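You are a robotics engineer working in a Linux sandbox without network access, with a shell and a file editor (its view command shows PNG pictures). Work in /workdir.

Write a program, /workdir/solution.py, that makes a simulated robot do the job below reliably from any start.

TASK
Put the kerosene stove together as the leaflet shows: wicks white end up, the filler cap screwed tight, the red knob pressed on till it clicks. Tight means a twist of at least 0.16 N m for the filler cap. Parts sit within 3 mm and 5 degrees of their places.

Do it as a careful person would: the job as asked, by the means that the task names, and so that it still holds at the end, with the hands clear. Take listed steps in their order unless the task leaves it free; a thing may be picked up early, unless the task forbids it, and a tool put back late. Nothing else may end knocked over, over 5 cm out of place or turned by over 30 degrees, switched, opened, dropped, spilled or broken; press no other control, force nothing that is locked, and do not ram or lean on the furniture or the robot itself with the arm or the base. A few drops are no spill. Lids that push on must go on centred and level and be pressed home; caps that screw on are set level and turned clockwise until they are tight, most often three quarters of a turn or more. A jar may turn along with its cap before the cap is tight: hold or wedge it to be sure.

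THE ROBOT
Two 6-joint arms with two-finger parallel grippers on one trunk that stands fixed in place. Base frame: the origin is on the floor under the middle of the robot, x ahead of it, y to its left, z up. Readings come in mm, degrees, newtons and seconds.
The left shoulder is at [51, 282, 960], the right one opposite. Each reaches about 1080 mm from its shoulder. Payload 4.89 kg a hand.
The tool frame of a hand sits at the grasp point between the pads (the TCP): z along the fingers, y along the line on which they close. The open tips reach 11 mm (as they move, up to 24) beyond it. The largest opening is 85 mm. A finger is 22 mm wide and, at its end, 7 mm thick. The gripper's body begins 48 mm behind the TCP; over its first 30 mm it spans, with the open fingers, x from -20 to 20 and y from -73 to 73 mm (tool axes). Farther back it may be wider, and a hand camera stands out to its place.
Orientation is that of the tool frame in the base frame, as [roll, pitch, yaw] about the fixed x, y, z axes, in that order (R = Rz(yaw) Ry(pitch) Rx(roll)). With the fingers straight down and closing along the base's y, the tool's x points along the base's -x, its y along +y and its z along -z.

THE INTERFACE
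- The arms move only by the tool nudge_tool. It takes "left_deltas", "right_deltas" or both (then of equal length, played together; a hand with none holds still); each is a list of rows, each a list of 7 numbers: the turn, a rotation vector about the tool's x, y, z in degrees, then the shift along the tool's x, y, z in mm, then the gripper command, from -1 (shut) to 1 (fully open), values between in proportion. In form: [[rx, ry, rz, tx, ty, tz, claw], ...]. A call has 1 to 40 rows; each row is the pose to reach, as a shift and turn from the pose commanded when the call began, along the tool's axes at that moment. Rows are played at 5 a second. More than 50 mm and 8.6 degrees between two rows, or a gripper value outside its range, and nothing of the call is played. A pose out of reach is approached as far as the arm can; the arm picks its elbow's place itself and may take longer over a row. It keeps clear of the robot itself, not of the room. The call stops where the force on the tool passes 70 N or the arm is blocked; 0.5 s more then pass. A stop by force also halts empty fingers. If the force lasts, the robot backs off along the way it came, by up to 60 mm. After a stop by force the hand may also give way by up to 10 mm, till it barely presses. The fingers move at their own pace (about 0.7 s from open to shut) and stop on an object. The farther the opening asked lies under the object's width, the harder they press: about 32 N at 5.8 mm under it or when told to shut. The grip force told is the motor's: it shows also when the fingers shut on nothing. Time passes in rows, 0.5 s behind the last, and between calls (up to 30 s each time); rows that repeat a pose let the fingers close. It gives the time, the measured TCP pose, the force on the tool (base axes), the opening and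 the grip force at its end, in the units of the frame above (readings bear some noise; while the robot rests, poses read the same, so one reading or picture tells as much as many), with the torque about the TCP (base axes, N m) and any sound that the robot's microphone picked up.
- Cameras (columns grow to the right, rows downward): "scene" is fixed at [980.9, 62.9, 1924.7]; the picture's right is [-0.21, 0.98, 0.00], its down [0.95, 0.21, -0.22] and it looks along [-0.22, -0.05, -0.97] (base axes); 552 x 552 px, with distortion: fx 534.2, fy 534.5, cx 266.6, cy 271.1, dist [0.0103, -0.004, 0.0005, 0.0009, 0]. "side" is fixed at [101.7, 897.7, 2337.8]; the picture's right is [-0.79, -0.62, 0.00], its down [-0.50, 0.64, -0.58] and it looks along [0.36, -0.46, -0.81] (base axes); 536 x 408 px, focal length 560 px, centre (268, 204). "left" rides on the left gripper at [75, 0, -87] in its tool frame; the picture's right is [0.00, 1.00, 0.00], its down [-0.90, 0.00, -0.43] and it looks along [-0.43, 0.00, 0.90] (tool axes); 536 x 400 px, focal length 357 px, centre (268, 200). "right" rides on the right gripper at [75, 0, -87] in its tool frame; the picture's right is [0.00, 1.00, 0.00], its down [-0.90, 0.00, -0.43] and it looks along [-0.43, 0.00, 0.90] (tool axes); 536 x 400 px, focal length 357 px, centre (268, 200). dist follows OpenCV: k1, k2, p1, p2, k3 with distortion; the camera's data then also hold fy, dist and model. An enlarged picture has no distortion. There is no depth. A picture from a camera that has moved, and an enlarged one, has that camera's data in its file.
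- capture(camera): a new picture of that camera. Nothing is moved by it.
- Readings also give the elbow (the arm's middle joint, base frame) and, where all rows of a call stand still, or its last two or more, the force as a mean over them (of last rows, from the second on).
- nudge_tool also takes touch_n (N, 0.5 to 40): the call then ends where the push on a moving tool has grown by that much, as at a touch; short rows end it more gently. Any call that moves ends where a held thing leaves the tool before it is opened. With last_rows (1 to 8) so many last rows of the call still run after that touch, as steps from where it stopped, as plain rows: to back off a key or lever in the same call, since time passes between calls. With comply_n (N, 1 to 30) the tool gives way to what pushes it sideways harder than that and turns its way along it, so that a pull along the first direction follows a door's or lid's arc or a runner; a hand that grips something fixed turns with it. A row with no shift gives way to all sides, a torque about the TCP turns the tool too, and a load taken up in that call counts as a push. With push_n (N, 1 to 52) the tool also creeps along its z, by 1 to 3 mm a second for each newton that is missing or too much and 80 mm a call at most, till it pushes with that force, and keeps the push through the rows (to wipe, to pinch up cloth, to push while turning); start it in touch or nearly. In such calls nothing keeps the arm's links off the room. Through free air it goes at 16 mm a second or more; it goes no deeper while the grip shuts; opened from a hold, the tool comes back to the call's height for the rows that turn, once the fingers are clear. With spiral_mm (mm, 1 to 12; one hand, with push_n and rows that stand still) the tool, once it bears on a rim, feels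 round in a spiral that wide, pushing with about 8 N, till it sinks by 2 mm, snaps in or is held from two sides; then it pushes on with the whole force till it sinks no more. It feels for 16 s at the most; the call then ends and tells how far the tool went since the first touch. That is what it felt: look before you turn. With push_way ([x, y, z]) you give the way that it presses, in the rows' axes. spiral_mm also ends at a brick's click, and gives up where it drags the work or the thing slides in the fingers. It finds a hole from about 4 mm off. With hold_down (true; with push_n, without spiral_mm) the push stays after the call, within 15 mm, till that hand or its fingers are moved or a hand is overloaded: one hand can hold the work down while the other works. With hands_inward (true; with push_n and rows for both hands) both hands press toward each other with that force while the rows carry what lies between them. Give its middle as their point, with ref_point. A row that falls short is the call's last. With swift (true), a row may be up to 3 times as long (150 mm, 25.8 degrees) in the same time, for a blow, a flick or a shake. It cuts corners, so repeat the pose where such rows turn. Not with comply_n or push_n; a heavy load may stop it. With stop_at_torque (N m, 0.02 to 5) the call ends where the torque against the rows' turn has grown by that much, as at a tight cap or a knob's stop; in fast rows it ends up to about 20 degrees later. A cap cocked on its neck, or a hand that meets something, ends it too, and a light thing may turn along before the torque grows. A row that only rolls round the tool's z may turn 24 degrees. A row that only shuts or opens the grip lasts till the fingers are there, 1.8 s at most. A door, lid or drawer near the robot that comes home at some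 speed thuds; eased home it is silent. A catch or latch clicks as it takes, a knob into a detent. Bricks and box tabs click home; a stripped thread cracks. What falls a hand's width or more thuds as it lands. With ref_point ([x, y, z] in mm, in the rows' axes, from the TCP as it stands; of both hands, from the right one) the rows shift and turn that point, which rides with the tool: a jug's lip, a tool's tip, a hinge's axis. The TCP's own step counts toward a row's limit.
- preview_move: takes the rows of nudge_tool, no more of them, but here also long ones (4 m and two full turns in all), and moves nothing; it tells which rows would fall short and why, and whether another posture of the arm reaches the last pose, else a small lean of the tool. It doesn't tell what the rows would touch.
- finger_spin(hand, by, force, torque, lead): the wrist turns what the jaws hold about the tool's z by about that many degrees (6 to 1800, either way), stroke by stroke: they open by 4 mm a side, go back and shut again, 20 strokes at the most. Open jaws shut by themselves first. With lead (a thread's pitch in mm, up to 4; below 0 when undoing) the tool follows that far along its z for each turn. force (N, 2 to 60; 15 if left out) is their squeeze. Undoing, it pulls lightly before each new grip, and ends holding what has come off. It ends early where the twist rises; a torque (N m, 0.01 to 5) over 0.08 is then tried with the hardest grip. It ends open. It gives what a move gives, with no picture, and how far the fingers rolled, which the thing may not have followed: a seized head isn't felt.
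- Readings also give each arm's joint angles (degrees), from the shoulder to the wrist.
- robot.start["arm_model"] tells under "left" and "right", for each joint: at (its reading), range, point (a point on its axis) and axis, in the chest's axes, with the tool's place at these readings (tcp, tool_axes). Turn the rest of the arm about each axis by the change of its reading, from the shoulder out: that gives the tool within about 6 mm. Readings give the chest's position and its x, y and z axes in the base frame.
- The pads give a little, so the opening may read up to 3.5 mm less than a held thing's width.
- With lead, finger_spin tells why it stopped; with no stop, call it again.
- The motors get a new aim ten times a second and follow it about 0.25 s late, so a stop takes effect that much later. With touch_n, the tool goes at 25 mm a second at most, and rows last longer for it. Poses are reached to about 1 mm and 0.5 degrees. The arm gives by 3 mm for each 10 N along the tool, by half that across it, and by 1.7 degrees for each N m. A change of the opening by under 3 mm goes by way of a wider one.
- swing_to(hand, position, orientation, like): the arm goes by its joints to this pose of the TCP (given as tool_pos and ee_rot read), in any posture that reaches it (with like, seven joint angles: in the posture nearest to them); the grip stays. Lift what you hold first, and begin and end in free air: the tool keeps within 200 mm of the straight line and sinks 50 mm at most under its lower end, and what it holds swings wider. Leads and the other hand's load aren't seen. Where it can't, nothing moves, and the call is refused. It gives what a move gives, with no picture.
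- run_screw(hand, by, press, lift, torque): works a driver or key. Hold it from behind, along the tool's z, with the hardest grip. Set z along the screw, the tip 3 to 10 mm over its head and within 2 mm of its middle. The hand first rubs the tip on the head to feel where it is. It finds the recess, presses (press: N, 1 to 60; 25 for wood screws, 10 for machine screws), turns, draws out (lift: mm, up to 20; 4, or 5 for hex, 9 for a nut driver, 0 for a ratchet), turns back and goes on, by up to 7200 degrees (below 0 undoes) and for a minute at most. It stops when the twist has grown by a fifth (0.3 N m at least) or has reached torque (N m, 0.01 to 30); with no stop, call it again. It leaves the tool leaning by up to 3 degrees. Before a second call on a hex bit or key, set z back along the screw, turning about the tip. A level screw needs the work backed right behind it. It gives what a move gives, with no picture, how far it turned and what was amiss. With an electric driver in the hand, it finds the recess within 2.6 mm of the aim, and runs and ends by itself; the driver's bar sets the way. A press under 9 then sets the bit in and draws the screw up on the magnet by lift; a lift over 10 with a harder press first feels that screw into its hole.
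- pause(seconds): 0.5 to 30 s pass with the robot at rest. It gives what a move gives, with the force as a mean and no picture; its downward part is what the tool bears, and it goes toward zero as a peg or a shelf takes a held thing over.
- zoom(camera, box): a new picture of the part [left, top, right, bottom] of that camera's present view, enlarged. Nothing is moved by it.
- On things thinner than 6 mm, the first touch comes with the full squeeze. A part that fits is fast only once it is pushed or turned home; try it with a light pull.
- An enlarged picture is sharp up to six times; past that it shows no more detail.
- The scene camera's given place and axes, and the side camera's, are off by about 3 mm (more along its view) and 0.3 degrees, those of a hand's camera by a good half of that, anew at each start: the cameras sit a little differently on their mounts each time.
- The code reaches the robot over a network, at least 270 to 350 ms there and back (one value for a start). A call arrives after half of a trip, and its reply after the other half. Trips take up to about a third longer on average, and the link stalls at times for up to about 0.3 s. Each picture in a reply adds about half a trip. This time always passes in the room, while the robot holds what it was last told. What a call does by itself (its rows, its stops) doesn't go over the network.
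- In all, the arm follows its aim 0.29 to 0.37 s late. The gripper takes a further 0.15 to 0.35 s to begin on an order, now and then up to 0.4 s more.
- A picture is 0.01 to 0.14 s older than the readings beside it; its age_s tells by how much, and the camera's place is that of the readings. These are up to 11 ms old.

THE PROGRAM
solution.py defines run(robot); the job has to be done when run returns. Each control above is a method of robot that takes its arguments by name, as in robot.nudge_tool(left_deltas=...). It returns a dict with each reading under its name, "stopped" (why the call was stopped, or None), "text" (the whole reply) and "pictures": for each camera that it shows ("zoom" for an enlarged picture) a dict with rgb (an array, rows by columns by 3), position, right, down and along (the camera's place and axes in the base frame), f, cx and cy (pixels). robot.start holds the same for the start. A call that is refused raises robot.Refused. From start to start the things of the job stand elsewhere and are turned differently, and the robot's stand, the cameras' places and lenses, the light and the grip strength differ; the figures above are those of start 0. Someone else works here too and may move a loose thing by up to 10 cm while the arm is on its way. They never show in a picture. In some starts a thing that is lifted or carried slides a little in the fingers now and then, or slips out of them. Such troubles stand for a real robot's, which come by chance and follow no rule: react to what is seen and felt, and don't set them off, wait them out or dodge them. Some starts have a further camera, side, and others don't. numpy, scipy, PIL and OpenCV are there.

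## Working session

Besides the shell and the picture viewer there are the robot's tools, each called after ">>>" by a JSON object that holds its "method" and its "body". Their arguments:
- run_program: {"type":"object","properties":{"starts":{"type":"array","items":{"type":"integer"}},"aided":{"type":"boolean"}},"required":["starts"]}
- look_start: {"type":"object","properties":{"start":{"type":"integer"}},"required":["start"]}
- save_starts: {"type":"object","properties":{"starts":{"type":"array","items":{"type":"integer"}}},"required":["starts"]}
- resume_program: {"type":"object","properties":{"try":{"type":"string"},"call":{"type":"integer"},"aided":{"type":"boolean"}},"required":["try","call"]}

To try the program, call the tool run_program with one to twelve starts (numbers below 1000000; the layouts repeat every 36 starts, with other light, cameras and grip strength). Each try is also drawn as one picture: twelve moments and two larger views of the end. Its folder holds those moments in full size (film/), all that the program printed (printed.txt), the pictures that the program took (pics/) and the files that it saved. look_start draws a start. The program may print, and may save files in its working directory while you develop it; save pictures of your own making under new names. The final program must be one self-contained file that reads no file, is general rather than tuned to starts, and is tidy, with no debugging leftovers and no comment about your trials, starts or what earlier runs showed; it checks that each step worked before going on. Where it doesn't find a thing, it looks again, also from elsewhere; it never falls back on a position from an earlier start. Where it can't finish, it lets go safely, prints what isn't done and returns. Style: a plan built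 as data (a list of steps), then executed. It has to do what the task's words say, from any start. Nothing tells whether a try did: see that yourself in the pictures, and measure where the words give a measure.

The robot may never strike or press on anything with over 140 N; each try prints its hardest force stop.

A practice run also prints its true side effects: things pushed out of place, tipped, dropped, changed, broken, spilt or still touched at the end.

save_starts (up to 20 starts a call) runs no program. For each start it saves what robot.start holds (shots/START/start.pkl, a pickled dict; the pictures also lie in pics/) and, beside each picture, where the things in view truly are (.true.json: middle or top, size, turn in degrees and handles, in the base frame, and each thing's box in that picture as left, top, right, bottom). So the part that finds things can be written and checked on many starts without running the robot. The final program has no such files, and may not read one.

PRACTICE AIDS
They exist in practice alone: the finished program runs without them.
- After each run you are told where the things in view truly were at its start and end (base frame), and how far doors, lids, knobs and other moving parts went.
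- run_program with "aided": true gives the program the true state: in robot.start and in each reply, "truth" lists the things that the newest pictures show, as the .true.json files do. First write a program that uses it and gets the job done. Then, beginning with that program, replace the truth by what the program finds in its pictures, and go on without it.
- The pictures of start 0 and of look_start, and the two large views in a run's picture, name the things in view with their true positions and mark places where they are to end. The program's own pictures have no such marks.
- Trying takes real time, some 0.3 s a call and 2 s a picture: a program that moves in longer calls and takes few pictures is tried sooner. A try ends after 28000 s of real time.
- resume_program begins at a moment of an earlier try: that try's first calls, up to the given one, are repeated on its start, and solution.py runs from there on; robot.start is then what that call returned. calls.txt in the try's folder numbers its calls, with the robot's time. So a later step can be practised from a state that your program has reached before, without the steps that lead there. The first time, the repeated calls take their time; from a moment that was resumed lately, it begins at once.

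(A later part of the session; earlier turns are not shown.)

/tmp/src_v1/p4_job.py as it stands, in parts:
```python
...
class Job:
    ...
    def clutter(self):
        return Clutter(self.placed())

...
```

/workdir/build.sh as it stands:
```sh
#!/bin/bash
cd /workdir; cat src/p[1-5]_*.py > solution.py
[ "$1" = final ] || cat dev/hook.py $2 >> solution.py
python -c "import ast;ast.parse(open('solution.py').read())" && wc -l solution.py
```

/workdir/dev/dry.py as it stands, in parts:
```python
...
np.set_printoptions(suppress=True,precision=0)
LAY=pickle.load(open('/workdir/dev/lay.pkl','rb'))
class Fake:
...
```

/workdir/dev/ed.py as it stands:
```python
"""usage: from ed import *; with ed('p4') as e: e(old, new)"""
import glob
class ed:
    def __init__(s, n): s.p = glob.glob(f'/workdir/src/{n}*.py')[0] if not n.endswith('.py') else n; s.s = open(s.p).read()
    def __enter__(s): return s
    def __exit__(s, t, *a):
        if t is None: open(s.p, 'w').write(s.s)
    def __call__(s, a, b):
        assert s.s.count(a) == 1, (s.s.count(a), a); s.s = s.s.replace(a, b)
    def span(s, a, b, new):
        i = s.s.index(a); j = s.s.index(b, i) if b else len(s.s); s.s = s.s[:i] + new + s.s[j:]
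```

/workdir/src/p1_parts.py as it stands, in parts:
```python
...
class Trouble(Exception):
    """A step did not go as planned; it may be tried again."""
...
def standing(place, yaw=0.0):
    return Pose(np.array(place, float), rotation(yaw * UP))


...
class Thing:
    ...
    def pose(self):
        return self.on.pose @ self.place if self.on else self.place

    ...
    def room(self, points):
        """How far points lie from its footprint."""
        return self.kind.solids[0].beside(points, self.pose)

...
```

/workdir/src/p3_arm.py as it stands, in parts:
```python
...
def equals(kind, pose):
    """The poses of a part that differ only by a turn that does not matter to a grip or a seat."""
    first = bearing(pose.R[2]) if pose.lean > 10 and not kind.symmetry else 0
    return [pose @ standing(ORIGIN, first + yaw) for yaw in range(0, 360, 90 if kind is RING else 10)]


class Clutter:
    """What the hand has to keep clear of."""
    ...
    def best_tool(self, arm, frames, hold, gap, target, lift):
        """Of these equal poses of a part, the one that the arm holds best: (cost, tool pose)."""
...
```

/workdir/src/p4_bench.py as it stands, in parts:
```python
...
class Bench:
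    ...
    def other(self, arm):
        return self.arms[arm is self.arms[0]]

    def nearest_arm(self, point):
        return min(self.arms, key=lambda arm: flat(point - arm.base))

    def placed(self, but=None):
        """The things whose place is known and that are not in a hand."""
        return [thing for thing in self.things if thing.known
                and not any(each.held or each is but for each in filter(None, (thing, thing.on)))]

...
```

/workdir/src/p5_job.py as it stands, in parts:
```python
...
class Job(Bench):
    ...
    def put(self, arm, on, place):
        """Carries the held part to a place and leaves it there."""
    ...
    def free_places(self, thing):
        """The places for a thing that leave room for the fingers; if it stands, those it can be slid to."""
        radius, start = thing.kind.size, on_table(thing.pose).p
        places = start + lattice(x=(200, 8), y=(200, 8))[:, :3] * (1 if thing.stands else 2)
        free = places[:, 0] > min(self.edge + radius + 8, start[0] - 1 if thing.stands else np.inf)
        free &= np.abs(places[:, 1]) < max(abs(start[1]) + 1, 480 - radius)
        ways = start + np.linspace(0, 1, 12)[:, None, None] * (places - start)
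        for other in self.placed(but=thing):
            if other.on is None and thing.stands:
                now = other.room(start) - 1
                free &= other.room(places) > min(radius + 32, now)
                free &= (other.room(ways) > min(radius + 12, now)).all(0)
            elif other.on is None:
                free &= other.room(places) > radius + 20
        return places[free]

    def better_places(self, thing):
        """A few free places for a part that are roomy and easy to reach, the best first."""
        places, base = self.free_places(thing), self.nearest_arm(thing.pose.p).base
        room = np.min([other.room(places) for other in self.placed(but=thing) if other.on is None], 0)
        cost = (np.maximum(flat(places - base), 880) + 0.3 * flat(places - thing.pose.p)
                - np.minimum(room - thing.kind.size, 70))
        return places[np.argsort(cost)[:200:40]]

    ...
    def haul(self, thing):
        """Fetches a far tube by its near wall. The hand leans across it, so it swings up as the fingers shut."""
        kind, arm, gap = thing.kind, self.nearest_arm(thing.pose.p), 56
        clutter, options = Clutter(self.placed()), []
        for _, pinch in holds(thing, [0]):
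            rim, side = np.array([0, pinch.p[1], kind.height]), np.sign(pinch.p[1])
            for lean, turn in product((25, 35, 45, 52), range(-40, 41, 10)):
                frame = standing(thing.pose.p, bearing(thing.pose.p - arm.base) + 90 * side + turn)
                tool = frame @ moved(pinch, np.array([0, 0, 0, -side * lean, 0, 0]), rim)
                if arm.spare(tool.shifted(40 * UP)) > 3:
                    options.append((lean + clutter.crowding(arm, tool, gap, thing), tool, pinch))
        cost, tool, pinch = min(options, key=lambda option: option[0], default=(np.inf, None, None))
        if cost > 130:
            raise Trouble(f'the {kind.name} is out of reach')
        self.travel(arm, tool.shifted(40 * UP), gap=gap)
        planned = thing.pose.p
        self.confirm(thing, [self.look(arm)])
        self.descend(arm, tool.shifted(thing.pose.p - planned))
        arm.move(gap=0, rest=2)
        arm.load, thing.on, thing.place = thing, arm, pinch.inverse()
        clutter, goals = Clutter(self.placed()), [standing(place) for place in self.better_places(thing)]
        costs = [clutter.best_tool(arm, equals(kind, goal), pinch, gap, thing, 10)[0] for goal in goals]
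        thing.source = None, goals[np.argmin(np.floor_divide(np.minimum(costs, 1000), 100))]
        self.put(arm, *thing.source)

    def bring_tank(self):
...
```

```bash
cd /workdir; python - <<'E'
import sys; sys.path.insert(0,'/workdir/dev')
from ed import *
with ed('p5') as e:
    e("""        clutter, goals = Clutter(self.placed()), [standing(place) for place in self.better_places(thing)]
        costs = [clutter.best_tool(arm, equals(kind, goal), pinch, gap, thing, 10)[0] for goal in goals]
        thing.source = None, goals[np.argmin(np.floor_divide(np.minimum(costs, 1000), 100))]
        self.put(arm, *thing.source)
""","""        thing.source = None, min(map(standing, self.better_places(thing)), key=out_of_reach)
        self.put(arm, *thing.source)
""")
    e('''        kind, arm, gap = thing.kind, self.nearest_arm(thing.pose.p), 56
''','''        def out_of_reach(goal):
            return Clutter(self.placed()).best_tool(arm, equals(kind, goal), pinch, gap, thing, 10)[0] > 130

        kind, arm, gap = thing.kind, self.nearest_arm(thing.pose.p), 56
''')
    e('''                free &= other.room(places) > radius + 20
        return places[free]
''','''                free &= other.room(places) > radius + 20
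        if not free.any():
            raise Trouble(f'there is no free place for the {thing.kind.name}')
        return places[free]
''')
E
./build.sh dev; cp -r src old/src_v4
```

```text
2008 solution.py
```

>>> {"method": "run_program", "body": {"starts": [197,199,204,205,216,217,218,219,220,221,222,223]}}

```text
start 197: the program ran to its end; ended at 1209 s after 507 calls; force stops 0; side effects: none; picture: runs/038_start197/film.png
truly, at the start (base frame, mm): stove tank middle [861.0, 118.0, 794.0], turned -88.0 degrees; wick middle [794.0, -68.0, 766.0], turned -104.0 degrees; wick middle [767.0, -172.0, 766.0], turned -104.0 degrees; wick middle [830.0, -77.0, 766.0], turned -104.0 degrees; wick middle [813.0, -147.0, 766.0], turned -104.0 degrees; wick middle [804.0, -182.0, 766.0], turned -104.0 degrees; inner chimney middle [840.0, -335.0, 777.0], turned 144.0 degrees; outer chimney middle [977.0, -318.0, 787.0], turned -83.0 degrees; heat shield middle [982.0, -140.0, 795.0], turned 94.0 degrees; flame spreader middle [741.0, -332.0, 753.0], turned 3.0 degrees; stove post middle [752.0, 502.0, 818.0], turned -115.0 degrees; stove post middle [733.0, 460.0, 818.0], turned -115.0 degrees; stove post middle [714.0, 418.0, 818.0], turned -115.0 degrees; stove post middle [695.0, 376.0, 818.0], turned -115.0 degrees; pan support middle [934.0, 411.0, 751.0], turned -89.0 degrees; filler cap middle [670.0, 10.0, 748.0], turned 132.0 degrees
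truly, at the end (base frame, mm): stove tank middle [743.0, 113.0, 794.0], turned -87.0 degrees; wick middle [708.0, 96.0, 846.0], turned -108.0 degrees; wick middle [731.0, 76.0, 846.0], turned -147.0 degrees; wick middle [779.0, 129.0, 846.0], turned -79.0 degrees; wick middle [756.0, 150.0, 846.0], turned -158.0 degrees; inner chimney middle [743.0, 113.0, 877.0], turned 178.0 degrees; outer chimney middle [743.0, 113.0, 872.0], turned -49.0 degrees; heat shield middle [744.0, 113.0, 870.0], turned 115.0 degrees; flame spreader middle [743.0, 112.0, 920.0], turned 41.0 degrees; stove post middle [667.0, 181.0, 888.0], turned -137.0 degrees; stove post middle [811.0, 189.0, 888.0], turned -140.0 degrees; stove post middle [819.0, 45.0, 888.0], turned -148.0 degrees; stove post middle [675.0, 37.0, 888.0], turned -136.0 degrees; pan support middle [744.0, 112.0, 961.0], turned -87.0 degrees; filler cap middle [737.0, 214.0, 826.0], turned 26.0 degrees; wick knob middle [642.0, 107.0, 831.0], turned 168.0 degrees
put wick 3 in: the wick slipped out of the fingers #58
found wick on wick block [ 777 -136  765] lean 0 to 15  #70
The stove is put together. #180
END 1154s real #180

start 199: the program ran to its end; ended at 1187 s after 466 calls; force stops 0; side effects: none; picture: runs/038_start199/film.png
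truly, at the start (base frame, mm): stove tank middle [806.0, 32.0, 794.0], turned -91.0 degrees; wick middle [685.0, -155.0, 766.0], turned -97.0 degrees; wick middle [681.0, -191.0, 766.0], turned -97.0 degrees; wick middle [677.0, -226.0, 766.0], turned -97.0 degrees; wick middle [673.0, -262.0, 766.0], turned -97.0 degrees; wick middle [723.0, -159.0, 766.0], turned -97.0 degrees; wick middle [719.0, -195.0, 766.0], turned -97.0 degrees; wick middle [715.0, -231.0, 766.0], turned -97.0 degrees; wick middle [711.0, -267.0, 766.0], turned -97.0 degrees; inner chimney middle [778.0, -351.0, 777.0], turned 114.0 degrees; outer chimney middle [1064.0, -412.0, 787.0], turned -1.0 degrees; heat shield middle [1084.0, -179.0, 795.0], turned 173.0 degrees; flame spreader middle [903.0, -170.0, 753.0], turned 69.0 degrees; stove post middle [681.0, 364.0, 818.0], turned -92.0 degrees; stove post middle [679.0, 318.0, 818.0], turned -92.0 degrees; stove post middle [678.0, 272.0, 818.0], turned -92.0 degrees
truly, at the end (base frame, mm): stove tank middle [806.0, 32.0, 794.0], turned -91.0 degrees; wick middle [770.0, 18.0, 846.0], turned -121.0 degrees; wick middle [790.0, -3.0, 846.0], turned -60.0 degrees; wick middle [820.0, -4.0, 846.0], turned -71.0 degrees; wick middle [841.0, 17.0, 846.0], turned -86.0 degrees; wick middle [842.0, 46.0, 846.0], turned -82.0 degrees; wick middle [822.0, 68.0, 846.0], turned -69.0 degrees; wick middle [791.0, 69.0, 846.0], turned -119.0 degrees; wick middle [770.0, 48.0, 846.0], turned -44.0 degrees; inner chimney middle [806.0, 33.0, 877.0], turned 142.0 degrees; outer chimney middle [806.0, 31.0, 872.0], turned 38.0 degrees; heat shield middle [805.0, 33.0, 870.0], turned -136.0 degrees; flame spreader middle [805.0, 34.0, 920.0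], turned 77.0 degrees; stove post middle [735.0, 106.0, 888.0], turned -112.0 degrees; stove post middle [879.0, 103.0, 888.0], turned -101.0 degrees; stove post middle [877.0, -41.0, 888.0], turned -111.0 degrees
put on None [916.2 -220.1 740.0 lean 0.0 yaw 0.0] #116
The stove is put together. #160
END 1119s real #160

start 204: the program ran to its end; ended at 1126 s after 458 calls; force stops 0; side effects: none; picture: runs/038_start204/film.png
truly, at the start (base frame, mm): stove tank middle [859.0, -102.0, 794.0], turned -88.0 degrees; wick middle [659.0, -277.0, 766.0], turned -89.0 degrees; wick middle [660.0, -313.0, 766.0], turned -89.0 degrees; wick middle [661.0, -349.0, 766.0], turned -89.0 degrees; wick middle [662.0, -385.0, 766.0], turned -89.0 degrees; wick middle [697.0, -276.0, 766.0], turned -89.0 degrees; wick middle [698.0, -312.0, 766.0], turned -89.0 degrees; wick middle [699.0, -348.0, 766.0], turned -89.0 degrees; wick middle [700.0, -384.0, 766.0], turned -89.0 degrees; inner chimney middle [714.0, -507.0, 777.0], turned 86.0 degrees; outer chimney middle [863.0, -581.0, 787.0], turned -167.0 degrees; heat shield middle [988.0, -384.0, 795.0], turned -98.0 degrees; flame spreader middle [807.0, -396.0, 753.0], turned -18.0 degrees; stove post middle [662.0, 297.0, 818.0], turned -87.0 degrees; stove post middle [665.0, 251.0, 818.0], turned -87.0 degrees; stove post middle [667.0, 205.0, 818.0], turned -87.0 degrees
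truly, at the end (base frame, mm): stove tank middle [782.0, -54.0, 794.0], turned -90.0 degrees; wick middle [746.0, -69.0, 846.0], turned -69.0 degrees; wick middle [768.0, -90.0, 846.0], turned -109.0 degrees; wick middle [797.0, -90.0, 846.0], turned -30.0 degrees; wick middle [818.0, -68.0, 846.0], turned -57.0 degrees; wick middle [818.0, -39.0, 846.0], turned -30.0 degrees; wick middle [797.0, -17.0, 846.0], turned -110.0 degrees; wick middle [767.0, -18.0, 846.0], turned -18.0 degrees; wick middle [746.0, -39.0, 846.0], turned -18.0 degrees; inner chimney middle [782.0, -54.0, 877.0], turned 126.0 degrees; outer chimney middle [782.0, -53.0, 872.0], turned -138.0 degrees; heat shield middle [782.0, -54.0, 870.0], turned -58.0 degrees; flame spreader middle [781.0, -53.0, 920.0], turned 12.0 degrees; stove post middle [710.0, 18.0, 888.0], turned -110.0 degrees; stove post middle [854.0, 18.0, 888.0], turned -99.0 degrees; stove post middle [855.0, -126.0, 888.0], turned -110.0 degrees
bring the tank within reach: the tank is not where it was expected #18
The stove is put together. #174
END 1090s real #174

start 205: the program ran to its end; ended at 1210 s after 496 calls; force stops 0; side effects: none; picture: runs/038_start205/film.png
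truly, at the start (base frame, mm): stove tank middle [843.0, 29.0, 794.0], turned -85.0 degrees; wick middle [696.0, -186.0, 766.0], turned -84.0 degrees; wick middle [700.0, -222.0, 766.0], turned -84.0 degrees; wick middle [704.0, -257.0, 766.0], turned -84.0 degrees; wick middle [707.0, -293.0, 766.0], turned -84.0 degrees; wick middle [734.0, -182.0, 766.0], turned -84.0 degrees; wick middle [738.0, -218.0, 766.0], turned -84.0 degrees; wick middle [741.0, -254.0, 766.0], turned -84.0 degrees; wick middle [745.0, -289.0, 766.0], turned -84.0 degrees; inner chimney middle [710.0, -438.0, 777.0], turned 122.0 degrees; outer chimney middle [930.0, -415.0, 787.0], turned -108.0 degrees; heat shield middle [1095.0, -232.0, 795.0], turned -102.0 degrees; flame spreader middle [944.0, -198.0, 753.0], turned 133.0 degrees; stove post middle [674.0, 415.0, 818.0], turned -92.0 degrees; stove post middle [672.0, 369.0, 818.0], turned -92.0 degrees; stove post middle [671.0, 323.0, 818.0], turned -92.0 degrees
truly, at the end (base frame, mm): stove tank middle [814.0, 7.0, 794.0], turned -85.0 degrees; wick middle [779.0, -11.0, 846.0], turned -124.0 degrees; wick middle [802.0, -30.0, 846.0], turned -104.0 degrees; wick middle [848.0, 25.0, 846.0], turned -12.0 degrees; wick middle [851.0, -5.0, 846.0], turned -25.0 degrees; wick middle [825.0, 45.0, 846.0], turned -104.0 degrees; inner chimney middle [814.0, 7.0, 877.0], turned 157.0 degrees; outer chimney middle [814.0, 6.0, 872.0], turned -83.0 degrees; heat shield middle [813.0, 7.0, 870.0], turned -57.0 degrees; flame spreader middle [813.0, 7.0, 920.0], turned 148.0 degrees; stove post middle [735.0, 72.0, 888.0], turned -115.0 degrees; stove post middle [879.0, 85.0, 888.0], turned -115.0 degrees; stove post middle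 [892.0, -59.0, 888.0], turned -126.0 degrees; stove post middle [749.0, -72.0, 888.0], turned -115.0 degrees; pan support middle [813.0, 7.0, 961.0], turned 95.0 degrees; filler cap middle [805.0, 108.0, 826.0], turned -144.0 degrees
put on None [925.6 -264.3 740.0 lean 0.0 yaw 0.0] #120
The stove is put together. #168
END 1130s real #168

start 216: the program ran to its end; ended at 1251 s after 510 calls; force stops 0; side effects: none; picture: runs/038_start216/film.png
truly, at the start (base frame, mm): stove tank middle [841.0, 45.0, 794.0], turned -93.0 degrees; wick middle [658.0, -181.0, 766.0], turned -93.0 degrees; wick middle [657.0, -217.0, 766.0], turned -93.0 degrees; wick middle [655.0, -253.0, 766.0], turned -93.0 degrees; wick middle [653.0, -288.0, 766.0], turned -93.0 degrees; wick middle [696.0, -182.0, 766.0], turned -93.0 degrees; wick middle [695.0, -218.0, 766.0], turned -93.0 degrees; wick middle [693.0, -254.0, 766.0], turned -93.0 degrees; wick middle [691.0, -290.0, 766.0], turned -93.0 degrees; inner chimney middle [788.0, -356.0, 777.0], turned 46.0 degrees; outer chimney middle [955.0, -352.0, 787.0], turned -153.0 degrees; heat shield middle [948.0, -183.0, 795.0], turned -88.0 degrees; flame spreader middle [784.0, -260.0, 753.0], turned -93.0 degrees; stove post middle [674.0, 434.0, 818.0], turned -93.0 degrees; stove post middle [672.0, 388.0, 818.0], turned -93.0 degrees; stove post middle [670.0, 342.0, 818.0], turned -93.0 degrees
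truly, at the end (base frame, mm): stove tank middle [796.0, 35.0, 794.0], turned -91.0 degrees; wick middle [760.0, 21.0, 846.0], turned -121.0 degrees; wick middle [781.0, -1.0, 846.0], turned -60.0 degrees; wick middle [810.0, -1.0, 846.0], turned -121.0 degrees; wick middle [833.0, 49.0, 846.0], turned -82.0 degrees; wick middle [813.0, 70.0, 846.0], turned -59.0 degrees; wick middle [782.0, 71.0, 846.0], turned -112.0 degrees; inner chimney middle [797.0, 34.0, 877.0], turned 76.0 degrees; outer chimney middle [797.0, 34.0, 872.0], turned -132.0 degrees; heat shield middle [797.0, 35.0, 870.0], turned -68.0 degrees; flame spreader middle [797.0, 34.0, 920.0], turned -73.0 degrees; stove post middle [726.0, 108.0, 888.0], turned -120.0 degrees; stove post middle [870.0, 106.0, 888.0], turned -111.0 degrees; stove post middle [867.0, -38.0, 888.0], turned -122.0 degrees; stove post middle [723.0, -36.0, 888.0], turned -110.0 degrees; pan support middle [796.0, 36.0, 961.0], turned -91.0 degrees
screw the filler cap on: the filler cap does not sit right #36
screw the filler cap on: the filler cap is stuck #49
The stove is put together. #185
END 1199s real #185

start 217: the program ran to its end; ended at 1020 s after 377 calls; force stops 0; side effects: none; picture: runs/038_start217/film.png
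truly, at the start (base frame, mm): stove tank middle [900.0, -50.0, 794.0], turned -90.0 degrees; wick middle [783.0, -286.0, 766.0], turned -92.0 degrees; wick middle [782.0, -322.0, 766.0], turned -92.0 degrees; wick middle [780.0, -358.0, 766.0], turned -92.0 degrees; wick middle [821.0, -287.0, 766.0], turned -92.0 degrees; wick middle [820.0, -323.0, 766.0], turned -92.0 degrees; wick middle [818.0, -359.0, 766.0], turned -92.0 degrees; inner chimney middle [962.0, -462.0, 777.0], turned 164.0 degrees; outer chimney middle [1075.0, -463.0, 787.0], turned -171.0 degrees; heat shield middle [958.0, -278.0, 795.0], turned 3.0 degrees; flame spreader middle [751.0, -566.0, 753.0], turned 49.0 degrees; stove post middle [726.0, 308.0, 818.0], turned -93.0 degrees; stove post middle [724.0, 262.0, 818.0], turned -93.0 degrees; stove post middle [722.0, 216.0, 818.0], turned -93.0 degrees; stove post middle [719.0, 170.0, 818.0], turned -93.0 degrees; pan support middle [925.0, 289.0, 751.0], turned -60.0 degrees
truly, at the end (base frame, mm): stove tank middle [816.0, -2.0, 794.0], turned -70.0 degrees; wick middle [741.0, -112.0, 744.0], turned 34.0 degrees; wick middle [781.0, -322.0, 766.0], turned -92.0 degrees; wick middle [780.0, -358.0, 766.0], turned -92.0 degrees; wick middle [822.0, -252.0, 766.0], turned -92.0 degrees; wick middle [821.0, -288.0, 766.0], turned -92.0 degrees; wick middle [819.0, -324.0, 766.0], turned -92.0 degrees; wick middle [818.0, -360.0, 766.0], turned -92.0 degrees; inner chimney middle [962.0, -462.0, 777.0], turned 164.0 degrees; outer chimney middle [1075.0, -463.0, 787.0], turned -171.0 degrees; heat shield middle [958.0, -278.0, 795.0], turned 3.0 degrees; flame spreader middle [751.0, -566.0, 753.0], turned 49.0 degrees; stove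 post middle [726.0, 308.0, 818.0], turned -93.0 degrees; stove post middle [724.0, 262.0, 818.0], turned -93.0 degrees; stove post middle [722.0, 216.0, 818.0], turned -93.0 degrees; stove post middle [719.0, 170.0, 818.0], turned -93.0 degrees
bring the tank within reach: the tank is not where it was expected #18
put wick 2 in: the wick slipped out of the fingers #63
put wick 2 in: the wick is not found #200
Not done: put wick 2 in; put wick 3 in; put wick 4 in; put wick 5 in; put wick 6 in; put wick 7 in; put wick 8 in; set the inner c #200
END 1209s real #200

start 218: the program ran to its end; ended at 1048 s after 443 calls; force stops 0; side effects: none; picture: runs/038_start218/film.png
truly, at the start (base frame, mm): stove tank middle [871.0, -9.0, 794.0], turned -88.0 degrees; wick middle [742.0, -190.0, 766.0], turned -93.0 degrees; wick middle [740.0, -226.0, 766.0], turned -93.0 degrees; wick middle [739.0, -262.0, 766.0], turned -93.0 degrees; wick middle [737.0, -298.0, 766.0], turned -93.0 degrees; wick middle [780.0, -192.0, 766.0], turned -93.0 degrees; wick middle [776.0, -264.0, 766.0], turned -93.0 degrees; wick middle [775.0, -300.0, 766.0], turned -93.0 degrees; inner chimney middle [869.0, -467.0, 777.0], turned 122.0 degrees; outer chimney middle [1066.0, -461.0, 787.0], turned -163.0 degrees; heat shield middle [978.0, -251.0, 795.0], turned -85.0 degrees; flame spreader middle [850.0, -265.0, 753.0], turned -89.0 degrees; stove post middle [723.0, 396.0, 818.0], turned -90.0 degrees; stove post middle [723.0, 350.0, 818.0], turned -90.0 degrees; stove post middle [722.0, 304.0, 818.0], turned -90.0 degrees; stove post middle [722.0, 258.0, 818.0], turned -90.0 degrees
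truly, at the end (base frame, mm): stove tank middle [826.0, -9.0, 794.0], turned -88.0 degrees; wick middle [790.0, -25.0, 846.0], turned -118.0 degrees; wick middle [811.0, -46.0, 846.0], turned -148.0 degrees; wick middle [841.0, -45.0, 846.0], turned -119.0 degrees; wick middle [861.0, 6.0, 846.0], turned -78.0 degrees; wick middle [839.0, 28.0, 846.0], turned -149.0 degrees; wick middle [810.0, 26.0, 846.0], turned -119.0 degrees; inner chimney middle [825.0, -8.0, 877.0], turned 154.0 degrees; outer chimney middle [825.0, -8.0, 872.0], turned -121.0 degrees; heat shield middle [826.0, -10.0, 870.0], turned -75.0 degrees; flame spreader middle [825.0, -8.0, 920.0], turned -67.0 degrees; stove post middle [751.0, 61.0, 888.0], turned -118.0 degrees; stove post middle [896.0, 65.0, 888.0], turned -119.0 degrees; stove post middle [900.0, -80.0, 888.0], turned -108.0 degrees; stove post middle [756.0, -83.0, 888.0], turned -118.0 degrees; pan support middle [825.0, -9.0, 961.0], turned 1.0 degrees
The stove is put together. #160
END 1039s real #160

start 219: the program ran to its end; ended at 1136 s after 479 calls; force stops 0; side effects: none; picture: runs/038_start219/film.png
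truly, at the start (base frame, mm): stove tank middle [865.0, -25.0, 794.0], turned 113.0 degrees; wick middle [688.0, -288.0, 766.0], turned -92.0 degrees; wick middle [686.0, -324.0, 766.0], turned -92.0 degrees; wick middle [685.0, -360.0, 766.0], turned -92.0 degrees; wick middle [684.0, -396.0, 766.0], turned -92.0 degrees; wick middle [726.0, -289.0, 766.0], turned -92.0 degrees; wick middle [724.0, -325.0, 766.0], turned -92.0 degrees; wick middle [723.0, -361.0, 766.0], turned -92.0 degrees; wick middle [722.0, -397.0, 766.0], turned -92.0 degrees; inner chimney middle [816.0, -592.0, 777.0], turned 171.0 degrees; outer chimney middle [937.0, -519.0, 787.0], turned 56.0 degrees; heat shield middle [962.0, -333.0, 795.0], turned -18.0 degrees; flame spreader middle [807.0, -312.0, 753.0], turned -85.0 degrees; stove post middle [699.0, 358.0, 818.0], turned -98.0 degrees; stove post middle [692.0, 313.0, 818.0], turned -98.0 degrees; stove post middle [686.0, 267.0, 818.0], turned -98.0 degrees
truly, at the end (base frame, mm): stove tank middle [811.0, -9.0, 794.0], turned 114.0 degrees; wick middle [838.0, 18.0, 846.0], turned -25.0 degrees; wick middle [810.0, 30.0, 846.0], turned -35.0 degrees; wick middle [784.0, -38.0, 846.0], turned -177.0 degrees; wick middle [812.0, -48.0, 846.0], turned -76.0 degrees; inner chimney middle [811.0, -10.0, 877.0], turned -145.0 degrees; outer chimney middle [812.0, -9.0, 872.0], turned 91.0 degrees; heat shield middle [811.0, -10.0, 870.0], turned 6.0 degrees; flame spreader middle [811.0, -9.0, 920.0], turned -61.0 degrees; stove post middle [906.0, -46.0, 888.0], turned -116.0 degrees; stove post middle [774.0, -105.0, 888.0], turned -126.0 degrees; stove post middle [716.0, 27.0, 888.0], turned -117.0 degrees; stove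 post middle [848.0, 86.0, 888.0], turned -96.0 degrees; pan support middle [811.0, -10.0, 961.0], turned -156.0 degrees; wick knob middle [904.0, 32.0, 831.0], turned 61.0 degrees; post block middle [689.0, 290.0, 755.0], turned -98.0 degrees
The stove is put together. #168
END 1112s real #168

start 220: the program ran to its end; ended at 1145 s after 472 calls; force stops 0; side effects: none; picture: runs/038_start220/film.png
truly, at the start (base frame, mm): stove tank middle [840.0, 18.0, 794.0], turned -62.0 degrees; wick middle [665.0, -204.0, 766.0], turned -84.0 degrees; wick middle [668.0, -240.0, 766.0], turned -84.0 degrees; wick middle [672.0, -276.0, 766.0], turned -84.0 degrees; wick middle [676.0, -312.0, 766.0], turned -84.0 degrees; wick middle [702.0, -200.0, 766.0], turned -84.0 degrees; wick middle [706.0, -236.0, 766.0], turned -84.0 degrees; wick middle [710.0, -272.0, 766.0], turned -84.0 degrees; wick middle [714.0, -308.0, 766.0], turned -84.0 degrees; inner chimney middle [739.0, -402.0, 777.0], turned -102.0 degrees; outer chimney middle [982.0, -447.0, 787.0], turned -111.0 degrees; heat shield middle [964.0, -269.0, 795.0], turned -78.0 degrees; flame spreader middle [803.0, -308.0, 753.0], turned -109.0 degrees; stove post middle [672.0, 372.0, 818.0], turned -95.0 degrees; stove post middle [668.0, 327.0, 818.0], turned -95.0 degrees; stove post middle [664.0, 281.0, 818.0], turned -95.0 degrees
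truly, at the end (base frame, mm): stove tank middle [840.0, 18.0, 794.0], turned -62.0 degrees; wick middle [815.0, -12.0, 846.0], turned -72.0 degrees; wick middle [844.0, -21.0, 846.0], turned -42.0 degrees; wick middle [865.0, 48.0, 846.0], turned -101.0 degrees; wick middle [836.0, 56.0, 846.0], turned -28.0 degrees; inner chimney middle [840.0, 18.0, 877.0], turned -74.0 degrees; outer chimney middle [840.0, 19.0, 872.0], turned -71.0 degrees; heat shield middle [840.0, 17.0, 870.0], turned -70.0 degrees; flame spreader middle [839.0, 19.0, 920.0], turned -91.0 degrees; stove post middle [742.0, 48.0, 888.0], turned -122.0 degrees; stove post middle [870.0, 115.0, 888.0], turned -113.0 degrees; stove post middle [938.0, -12.0, 888.0], turned -112.0 degrees; stove post middle [810.0, -80.0, 888.0], turned -112.0 degrees; pan support middle [839.0, 18.0, 961.0], turned -62.0 degrees; filler cap middle [793.0, 107.0, 826.0], turned 17.0 degrees; wick knob middle [751.0, -30.0, 831.0], turned -158.0 degrees
set the outer chimney on: the outer chimney is not where it was expected #107
The stove is put together. #170
END 1121s real #170

start 221: the program ran to its end; ended at 1190 s after 486 calls; force stops 0; side effects: none; picture: runs/038_start221/film.png
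truly, at the start (base frame, mm): stove tank middle [806.0, 94.0, 794.0], turned -92.0 degrees; wick middle [651.0, -131.0, 766.0], turned -89.0 degrees; wick middle [651.0, -167.0, 766.0], turned -89.0 degrees; wick middle [652.0, -203.0, 766.0], turned -89.0 degrees; wick middle [653.0, -239.0, 766.0], turned -89.0 degrees; wick middle [689.0, -130.0, 766.0], turned -89.0 degrees; wick middle [689.0, -166.0, 766.0], turned -89.0 degrees; wick middle [690.0, -202.0, 766.0], turned -89.0 degrees; wick middle [691.0, -238.0, 766.0], turned -89.0 degrees; inner chimney middle [893.0, -408.0, 777.0], turned -177.0 degrees; outer chimney middle [1061.0, -283.0, 787.0], turned 3.0 degrees; heat shield middle [858.0, -144.0, 795.0], turned -74.0 degrees; flame spreader middle [872.0, -296.0, 753.0], turned -19.0 degrees; stove post middle [696.0, 475.0, 818.0], turned -88.0 degrees; stove post middle [697.0, 429.0, 818.0], turned -88.0 degrees; stove post middle [698.0, 383.0, 818.0], turned -88.0 degrees
truly, at the end (base frame, mm): stove tank middle [769.0, 80.0, 794.0], turned -91.0 degrees; wick middle [733.0, 66.0, 846.0], turned -111.0 degrees; wick middle [753.0, 44.0, 846.0], turned -60.0 degrees; wick middle [805.0, 94.0, 846.0], turned -100.0 degrees; wick middle [784.0, 115.0, 846.0], turned -61.0 degrees; inner chimney middle [768.0, 79.0, 877.0], turned -138.0 degrees; outer chimney middle [770.0, 80.0, 872.0], turned 31.0 degrees; heat shield middle [769.0, 78.0, 870.0], turned -76.0 degrees; flame spreader middle [768.0, 79.0, 920.0], turned 7.0 degrees; stove post middle [698.0, 153.0, 888.0], turned -121.0 degrees; stove post middle [842.0, 151.0, 888.0], turned -113.0 degrees; stove post middle [840.0, 6.0, 888.0], turned -120.0 degrees; stove post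 middle [696.0, 8.0, 888.0], turned -111.0 degrees; pan support middle [769.0, 80.0, 961.0], turned -1.0 degrees; filler cap middle [770.0, 181.0, 826.0], turned 95.0 degrees; wick knob middle [668.0, 81.0, 831.0], turned 123.0 degrees
lay the pan support on: the pan support slipped out of the fingers #157
The stove is put together. #168
END 1123s real #168

start 222: the program ran to its end; ended at 1175 s after 490 calls; force stops 0; side effects: none; picture: runs/038_start222/film.png
truly, at the start (base frame, mm): stove tank middle [908.0, 39.0, 794.0], turned -91.0 degrees; wick middle [702.0, -187.0, 766.0], turned -85.0 degrees; wick middle [705.0, -223.0, 766.0], turned -85.0 degrees; wick middle [708.0, -259.0, 766.0], turned -85.0 degrees; wick middle [711.0, -295.0, 766.0], turned -85.0 degrees; wick middle [740.0, -184.0, 766.0], turned -85.0 degrees; wick middle [743.0, -220.0, 766.0], turned -85.0 degrees; wick middle [746.0, -256.0, 766.0], turned -85.0 degrees; wick middle [749.0, -292.0, 766.0], turned -85.0 degrees; inner chimney middle [883.0, -417.0, 777.0], turned 173.0 degrees; outer chimney middle [1028.0, -386.0, 787.0], turned 176.0 degrees; heat shield middle [960.0, -182.0, 795.0], turned -90.0 degrees; flame spreader middle [834.0, -199.0, 753.0], turned -104.0 degrees; stove post middle [746.0, 468.0, 818.0], turned -103.0 degrees; stove post middle [736.0, 423.0, 818.0], turned -103.0 degrees; stove post middle [726.0, 378.0, 818.0], turned -103.0 degrees
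truly, at the end (base frame, mm): stove tank middle [800.0, 29.0, 794.0], turned -91.0 degrees; wick middle [764.0, 15.0, 846.0], turned -122.0 degrees; wick middle [784.0, -6.0, 846.0], turned -101.0 degrees; wick middle [837.0, 42.0, 846.0], turned -19.0 degrees; wick middle [836.0, 13.0, 846.0], turned -2.0 degrees; wick middle [816.0, 65.0, 846.0], turned -61.0 degrees; inner chimney middle [801.0, 29.0, 877.0], turned -158.0 degrees; outer chimney middle [801.0, 29.0, 872.0], turned -154.0 degrees; heat shield middle [801.0, 29.0, 870.0], turned -51.0 degrees; flame spreader middle [801.0, 29.0, 920.0], turned -94.0 degrees; stove post middle [730.0, 102.0, 888.0], turned -130.0 degrees; stove post middle [874.0, 100.0, 888.0], turned -120.0 degrees; stove post middle [871.0, -45.0, 888.0], turned -126.0 degrees; stove post middle [727.0, -42.0, 888.0], turned -130.0 degrees; pan support middle [800.0, 29.0, 961.0], turned -91.0 degrees; filler cap middle [802.0, 130.0, 826.0], turned -32.0 degrees
bring the tank within reach: the tank is not where it was expected #15
The stove is put together. #179
END 1128s real #179

start 223: the program ran to its end; ended at 1214 s after 511 calls; force stops 0; side effects: none; picture: runs/038_start223/film.png
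truly, at the start (base frame, mm): stove tank middle [882.0, 119.0, 794.0], turned -98.0 degrees; wick middle [711.0, -90.0, 766.0], turned -74.0 degrees; wick middle [721.0, -124.0, 766.0], turned -74.0 degrees; wick middle [731.0, -159.0, 766.0], turned -74.0 degrees; wick middle [741.0, -194.0, 766.0], turned -74.0 degrees; wick middle [747.0, -79.0, 766.0], turned -74.0 degrees; wick middle [757.0, -114.0, 766.0], turned -74.0 degrees; wick middle [767.0, -148.0, 766.0], turned -74.0 degrees; wick middle [777.0, -183.0, 766.0], turned -74.0 degrees; inner chimney middle [825.0, -276.0, 777.0], turned -122.0 degrees; outer chimney middle [996.0, -299.0, 787.0], turned -5.0 degrees; heat shield middle [923.0, -130.0, 795.0], turned -100.0 degrees; flame spreader middle [697.0, -307.0, 753.0], turned -77.0 degrees; stove post middle [686.0, 403.0, 818.0], turned -97.0 degrees; stove post middle [681.0, 358.0, 818.0], turned -97.0 degrees; stove post middle [675.0, 312.0, 818.0], turned -97.0 degrees
truly, at the end (base frame, mm): stove tank middle [782.0, 105.0, 794.0], turned -96.0 degrees; wick middle [744.0, 94.0, 846.0], turned -56.0 degrees; wick middle [763.0, 71.0, 846.0], turned -57.0 degrees; wick middle [816.0, 87.0, 846.0], turned -26.0 degrees; wick middle [793.0, 68.0, 846.0], turned -56.0 degrees; wick middle [771.0, 143.0, 846.0], turned -28.0 degrees; wick middle [748.0, 124.0, 846.0], turned -25.0 degrees; inner chimney middle [782.0, 105.0, 877.0], turned -99.0 degrees; outer chimney middle [782.0, 105.0, 872.0], turned 30.0 degrees; heat shield middle [782.0, 105.0, 870.0], turned -97.0 degrees; flame spreader middle [781.0, 106.0, 920.0], turned -54.0 degrees; stove post middle [718.0, 185.0, 888.0], turned -116.0 degrees; stove post middle [861.0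, 169.0, 888.0], turned -107.0 degrees; stove post middle [846.0, 26.0, 888.0], turned -118.0 degrees; stove post middle [702.0, 42.0, 888.0], turned -116.0 degrees; pan support middle [781.0, 105.0, 961.0], turned -6.0 degrees
put wick 2 in: the flame spreader seems to have been moved #50
put post 3 in: the post does not sit right #163
The stove is put together. #185
END 1176s real #185
```

```bash
cd /workdir; cat dev/lt.sh; cat dev/hook.py; cat dev/lib.py; grep -n "#6[0-9]\|#[7-9][0-9]\|#1[0-9][0-9]\|#200" runs/038_start217/log.txt | cut -c1-170 | head -120
```

```text
#!/bin/bash
# lt.sh RUN_START from to   (e.g. 18_2)
r=${1%_*}; s=${1#*_}
sed -n "/$2/,/$3/p" /workdir/runs/$(printf %03d $r)_start$s/log.txt | sed -E "s/\{'touch_n': ([0-9.]+)\}/T\1/; s/ +/ /g; s/\[ /[/g" | uniq | cut -c1-${4:-220}


# ===== practice logging (not part of the final program) =====
import pickle, time, traceback, re
np.set_printoptions(suppress=True, precision=1, linewidth=200)
TXT = open('log.txt', 'w'); _print = print
def print(*a):
    _print(*a, file=TXT, flush=True)
    if not str(a[0]).startswith((' ', '==')) and not CTX.get('quiet'): _print(*[str(x)[:130] for x in a], f'#{len(LOG)}')
LOG = []; T0 = time.time(); CTX = {'step': '', 'calls': 0}
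def _f(p): return f'[{p.p[0]:.1f} {p.p[1]:.1f} {p.p[2]:.1f} lean {p.lean:.1f} yaw {p.yaw:.1f}]'
def _extra(rep):
    extra = [l[:260] for l in rep['text'].split('\n') if l and not l.startswith(('left_', 'right_', 'time_s', 'chest', 'left joints', 'right joints'))]
    return re.sub(r'stopped in row (\d+) .{0,14} the force on the tool changed by as much as was asked[^|]*', r'TOUCH@\1', ' | '.join(extra))
class Spy:
    def __init__(self, robot): self.r = robot; self.start = robot.start; self.Refused = robot.Refused
    def __getattr__(self, name):
        def call(**k):
            rep = getattr(self.r, name)(**k); CTX['calls'] += 1; CTX['truth'] = rep.get('truth')
            if name in ('nudge_tool', 'finger_spin'):
                h = k.get('hand') or ('left' if 'left_deltas' in k else 'right'); rows = k.get(h + '_deltas', [])
                g = {x: y for x, y in k.items() if not x.endswith('deltas') and x not in ('push_way', 'hand')}
                print(f"   {CTX['calls']}{h[0]} t{rep['time_s']:.0f} n{len(rows)} {np.array(rep[h + '_tool_pos'])} F{np.array(rep[h + '_force'])} g{rep[h + '_finger_gap']}/{rep[h + '_grip_force']:.0f} {g or ''} {_extra(rep)}")
            return rep
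        return call
_vinit = View.__init__
def vinit(self, picture, arm=None):
    _vinit(self, picture, arm); self.id = len(LOG)
    ok, jpg = cv2.imencode('.png', self.rgb)
    LOG.append(dict(truth=CTX.get('truth'), step=CTX['step'], png=jpg, pic={k: v for k, v in picture.items() if k != 'rgb'}, arm=arm and arm.name, fits=[], cam=(self.camera.p, self.camera.R),
                    things=[(t.kind.name, t.pose.p, t.pose.R) for t in (CTX['job'].things if 'job' in CTX else []) if t.known], tool=arm and (arm.pose.p, arm.pose.R, arm.opening)))
View.__init__ = vinit
_support = Match.support
def support(self, pose):
    s = _support(self, pose); n = 0
    for v in self.views:
        pix = np.vstack([np.zeros((0, 2))] + [t[2] for t in Match(self.kind, [v], self.others).traces(pose)]).astype('f4'); n += len(pix)
        LOG[v.id]['fits'].append(dict(kind=self.kind.name, p=pose.p, R=pose.R, s=s, views=[w.id for w in self.views], hidden=np.packbits(v.hidden), cam=(v.camera.p, v.camera.R), pix=pix))
    line = f'   see {self.kind.name} {[v.id for v in self.views]} {s:.2f}/{n} {_f(pose)}'
    if line != CTX.get('last'): print(line)
    CTX['last'] = line
    return s
Match.support = support
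_guesses = Survey.guesses
def guesses(self, kind, others):
    r = _guesses(self, kind, others); print(f'   survey {kind.name}', [p.p[:2].astype(int).tolist() for p in r]); return r
Survey.guesses = guesses
def wrapm(name, after):
    f = getattr(Job, name)
    def g(self, *a, **k):
        r = f(self, *a, **k); after(self, r, *a, **k); return r
    setattr(Job, name, g)
wrapm('calibrate', lambda j, r, arm: print('  CAL', arm.name, arm.bias, arm.mount_error.p, rotation_vector(arm.mount_error.R).round(2).tolist(), _f(j.tank.pose), 'scene', j.scene_error))
wrapm('grasp', lambda j, r, t, *a, **k: print('  GRASP', t.kind.name, r.name, f'head {heading_of(r.pose):.0f} tilt {180-r.pose.lean:.0f} gap {r.opening} hold', t.place.p))
wrapm('sits', lambda j, r, arm, t: print('  SITS', t.kind.name, r, t.pose.p - j.seat_pose(t.seat).p, f'lean {t.pose.lean:.1f}'))
wrapm('lead', lambda j, r, t, look, tile: print('  LEAD', len(LOG) - 1, tile[:2], f'{r[0]:.2f}', r[1] and _f(r[1])))
def _truth(t):
    c = [x for x in CTX.get('truth') or [] if t.kind.name in x['name']]
    if not c: return ''
    x = min(c, key=lambda x: np.linalg.norm(x['centre'] - t.middle)); return f"err {t.middle - x['centre']} tilt {x['tilt']}"
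wrapm('seek', lambda j, r, t: print('found', t.kind.name, 'on', t.on and t.on.kind.name, t.middle.astype(int), f'lean {t.pose.lean:.0f} to {bearing(t.pose.R[:, 2]):.0f}', _truth(t)))
wrapm('put', lambda j, r, arm, on, place: print('put on', on and on.kind.name, _f(place)))
_measure = Job.measure
def measure(self, thing, views, *a, **k):
    arm = thing.held; b = thing.place
    r = _measure(self, thing, views, *a, **k)
    if arm:
        pv = b.inverse()([0, 0, 15]); d = thing.place(pv) - b(pv); w = rotation_vector(thing.place.R @ b.R.T)
        print('  HELD', thing.kind.name, r, 'slid', d, 'turn', w, 'BIG' * int(np.abs(d).max() > 2.5 or np.abs(w[:2]).max() > 4))
    return r
Job.measure = measure
_attempt = Job.attempt
def attempt(self, step):
    CTX['step'] = step.title; CTX['job'] = self
    if CTX.get('dump'): pickle.dump(LOG, open('log.pkl', 'wb'))
    print(f'== {step.title} ({time.time() - T0:.0f}s real, call {CTX["calls"]})')
    return _attempt(self, step)
Job.attempt = attempt
_run = run
def run(robot):
    try:
        _run(Spy(robot))
    except Exception:
        _print(traceback.format_exc()[-1200:])
    pickle.dump(LOG, open('log.pkl', 'wb'))
    print(f'END {time.time() - T0:.0f}s real')
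import pickle, glob, sys
exec(''.join(open(f'/workdir/src/{f}').read() for f in ('p1_parts.py', 'p2_sight.py', 'p3_arm.py', 'p4_bench.py', 'p5_job.py')))
np.set_printoptions(suppress=True, precision=2, linewidth=200)
def load(run): return pickle.load(open('/workdir/runs/%03d_start%s/log.pkl' % (int(run.split('_')[0]), run.split('_')[1]), 'rb'))
def view(L, i, k=-1):
    e = L[i]; v = View({**e['pic'], 'rgb': cv2.imdecode(e['png'], 1)}); v.id = i; v.slack = 0.35 if e['arm'] else 0.8
    if 'cam' in e: v.told = Pose(*e['cam'])
    if e['fits']:
        f = e['fits'][k]; v.told = Pose(*f['cam']); h, w = v.hidden.shape
        v.hidden = np.unpackbits(f['hidden'])[:h * w].reshape(h, w).copy()
    return v
def pose_of(L, i, k=-1): f = L[i]['fits'][k]; return Pose(f['p'], f['R'])
def draw(match, pose, s=1.5):
    ims = []
    for v in match.views:
        im = cv2.resize(v.rgb, None, fx=s, fy=s, interpolation=cv2.INTER_CUBIC)
        for t in Match(match.kind, [v], match.others).traces(pose):
            for p in t[2]: cv2.circle(im, tuple(int(x) for x in np.round(((p + .5) * s - .5) * 16)), 14, (0, 255, 255), -1, cv2.LINE_AA, 4)
        ims.append(im)
    return ims
def sheet(ims, cols=3, name='/tmp/v.png', scale=1):
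    H = max(i.shape[0] for i in ims); W = max(i.shape[1] for i in ims)
    out = np.zeros((-(-len(ims) // cols) * H, min(cols, len(ims)) * W, 3), np.uint8)
    for k, im in enumerate(ims):
        y, x = k // cols * H, k % cols * W; out[y:y + im.shape[0], x:x + im.shape[1]] = im
    cv2.imwrite(name, cv2.resize(out, None, fx=scale, fy=scale, interpolation=cv2.INTER_AREA)[..., ::-1])
def fitshape(make, par, views, pose, floor=-np.inf, reaches=(1.2, 0.8, 0.5, 0.4), free=(1, 1, 0, 0, 0, 0), fixed=()):
    """make(par) -> outline function with a constant number of points."""
    names = [n for n in par if n not in fixed]; x0 = np.array([par[n] for n in names], float); x = np.r_[np.zeros(6), x0]; free = np.array(free)
    def pts(x, v):
        P = moved(pose, x[:6] * free, pose.p); C = make({**par, **dict(zip(names, x[6:]))})(pose.inverse()(v.camera.p))
        return P(np.vstack(C)), P(np.vstack(C) + .1 * unit(np.vstack([np.gradient(c, axis=0) for c in C])))
    for reach in reaches:
        obs = []
        for v in views:
            a, b = pts(x, v); pix = v.project(a); n = unit(v.project(b) - pix)[:, ::-1] * [1, -1]
            o, g = v.nearest_edges(pix, n, max(1.5, reach * v.scale(pose.p))); g &= v.shows(pix) & (a[:, 2] > floor)
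            obs.append((v, pix + o[:, None] * n, n, g))
        res = lambda x: np.concatenate([((v.project(pts(x, v)[0]) - e) * n).sum(1)[g] / v.scale(pose.p) * 3 for v, e, n, g in obs] + [0.3 * (x[6:] - x0), 0.01 * x[:6]])
        x = least_squares(res, x, loss='cauchy', f_scale=reach, max_nfev=30).x
    par = {**par, **dict(zip(names, x[6:].round(2).tolist()))}; P = moved(pose, x[:6] * free, pose.p)
    m = Match(Kind('k', [], make(par)), views, floor)
    print(par, P.p, f'lean {P.lean:.1f} yaw {P.yaw:.1f} support', [round(Match(m.kind, [v], floor).support(P), 2) for v in views])
    return draw(m, P, 1.2)
```

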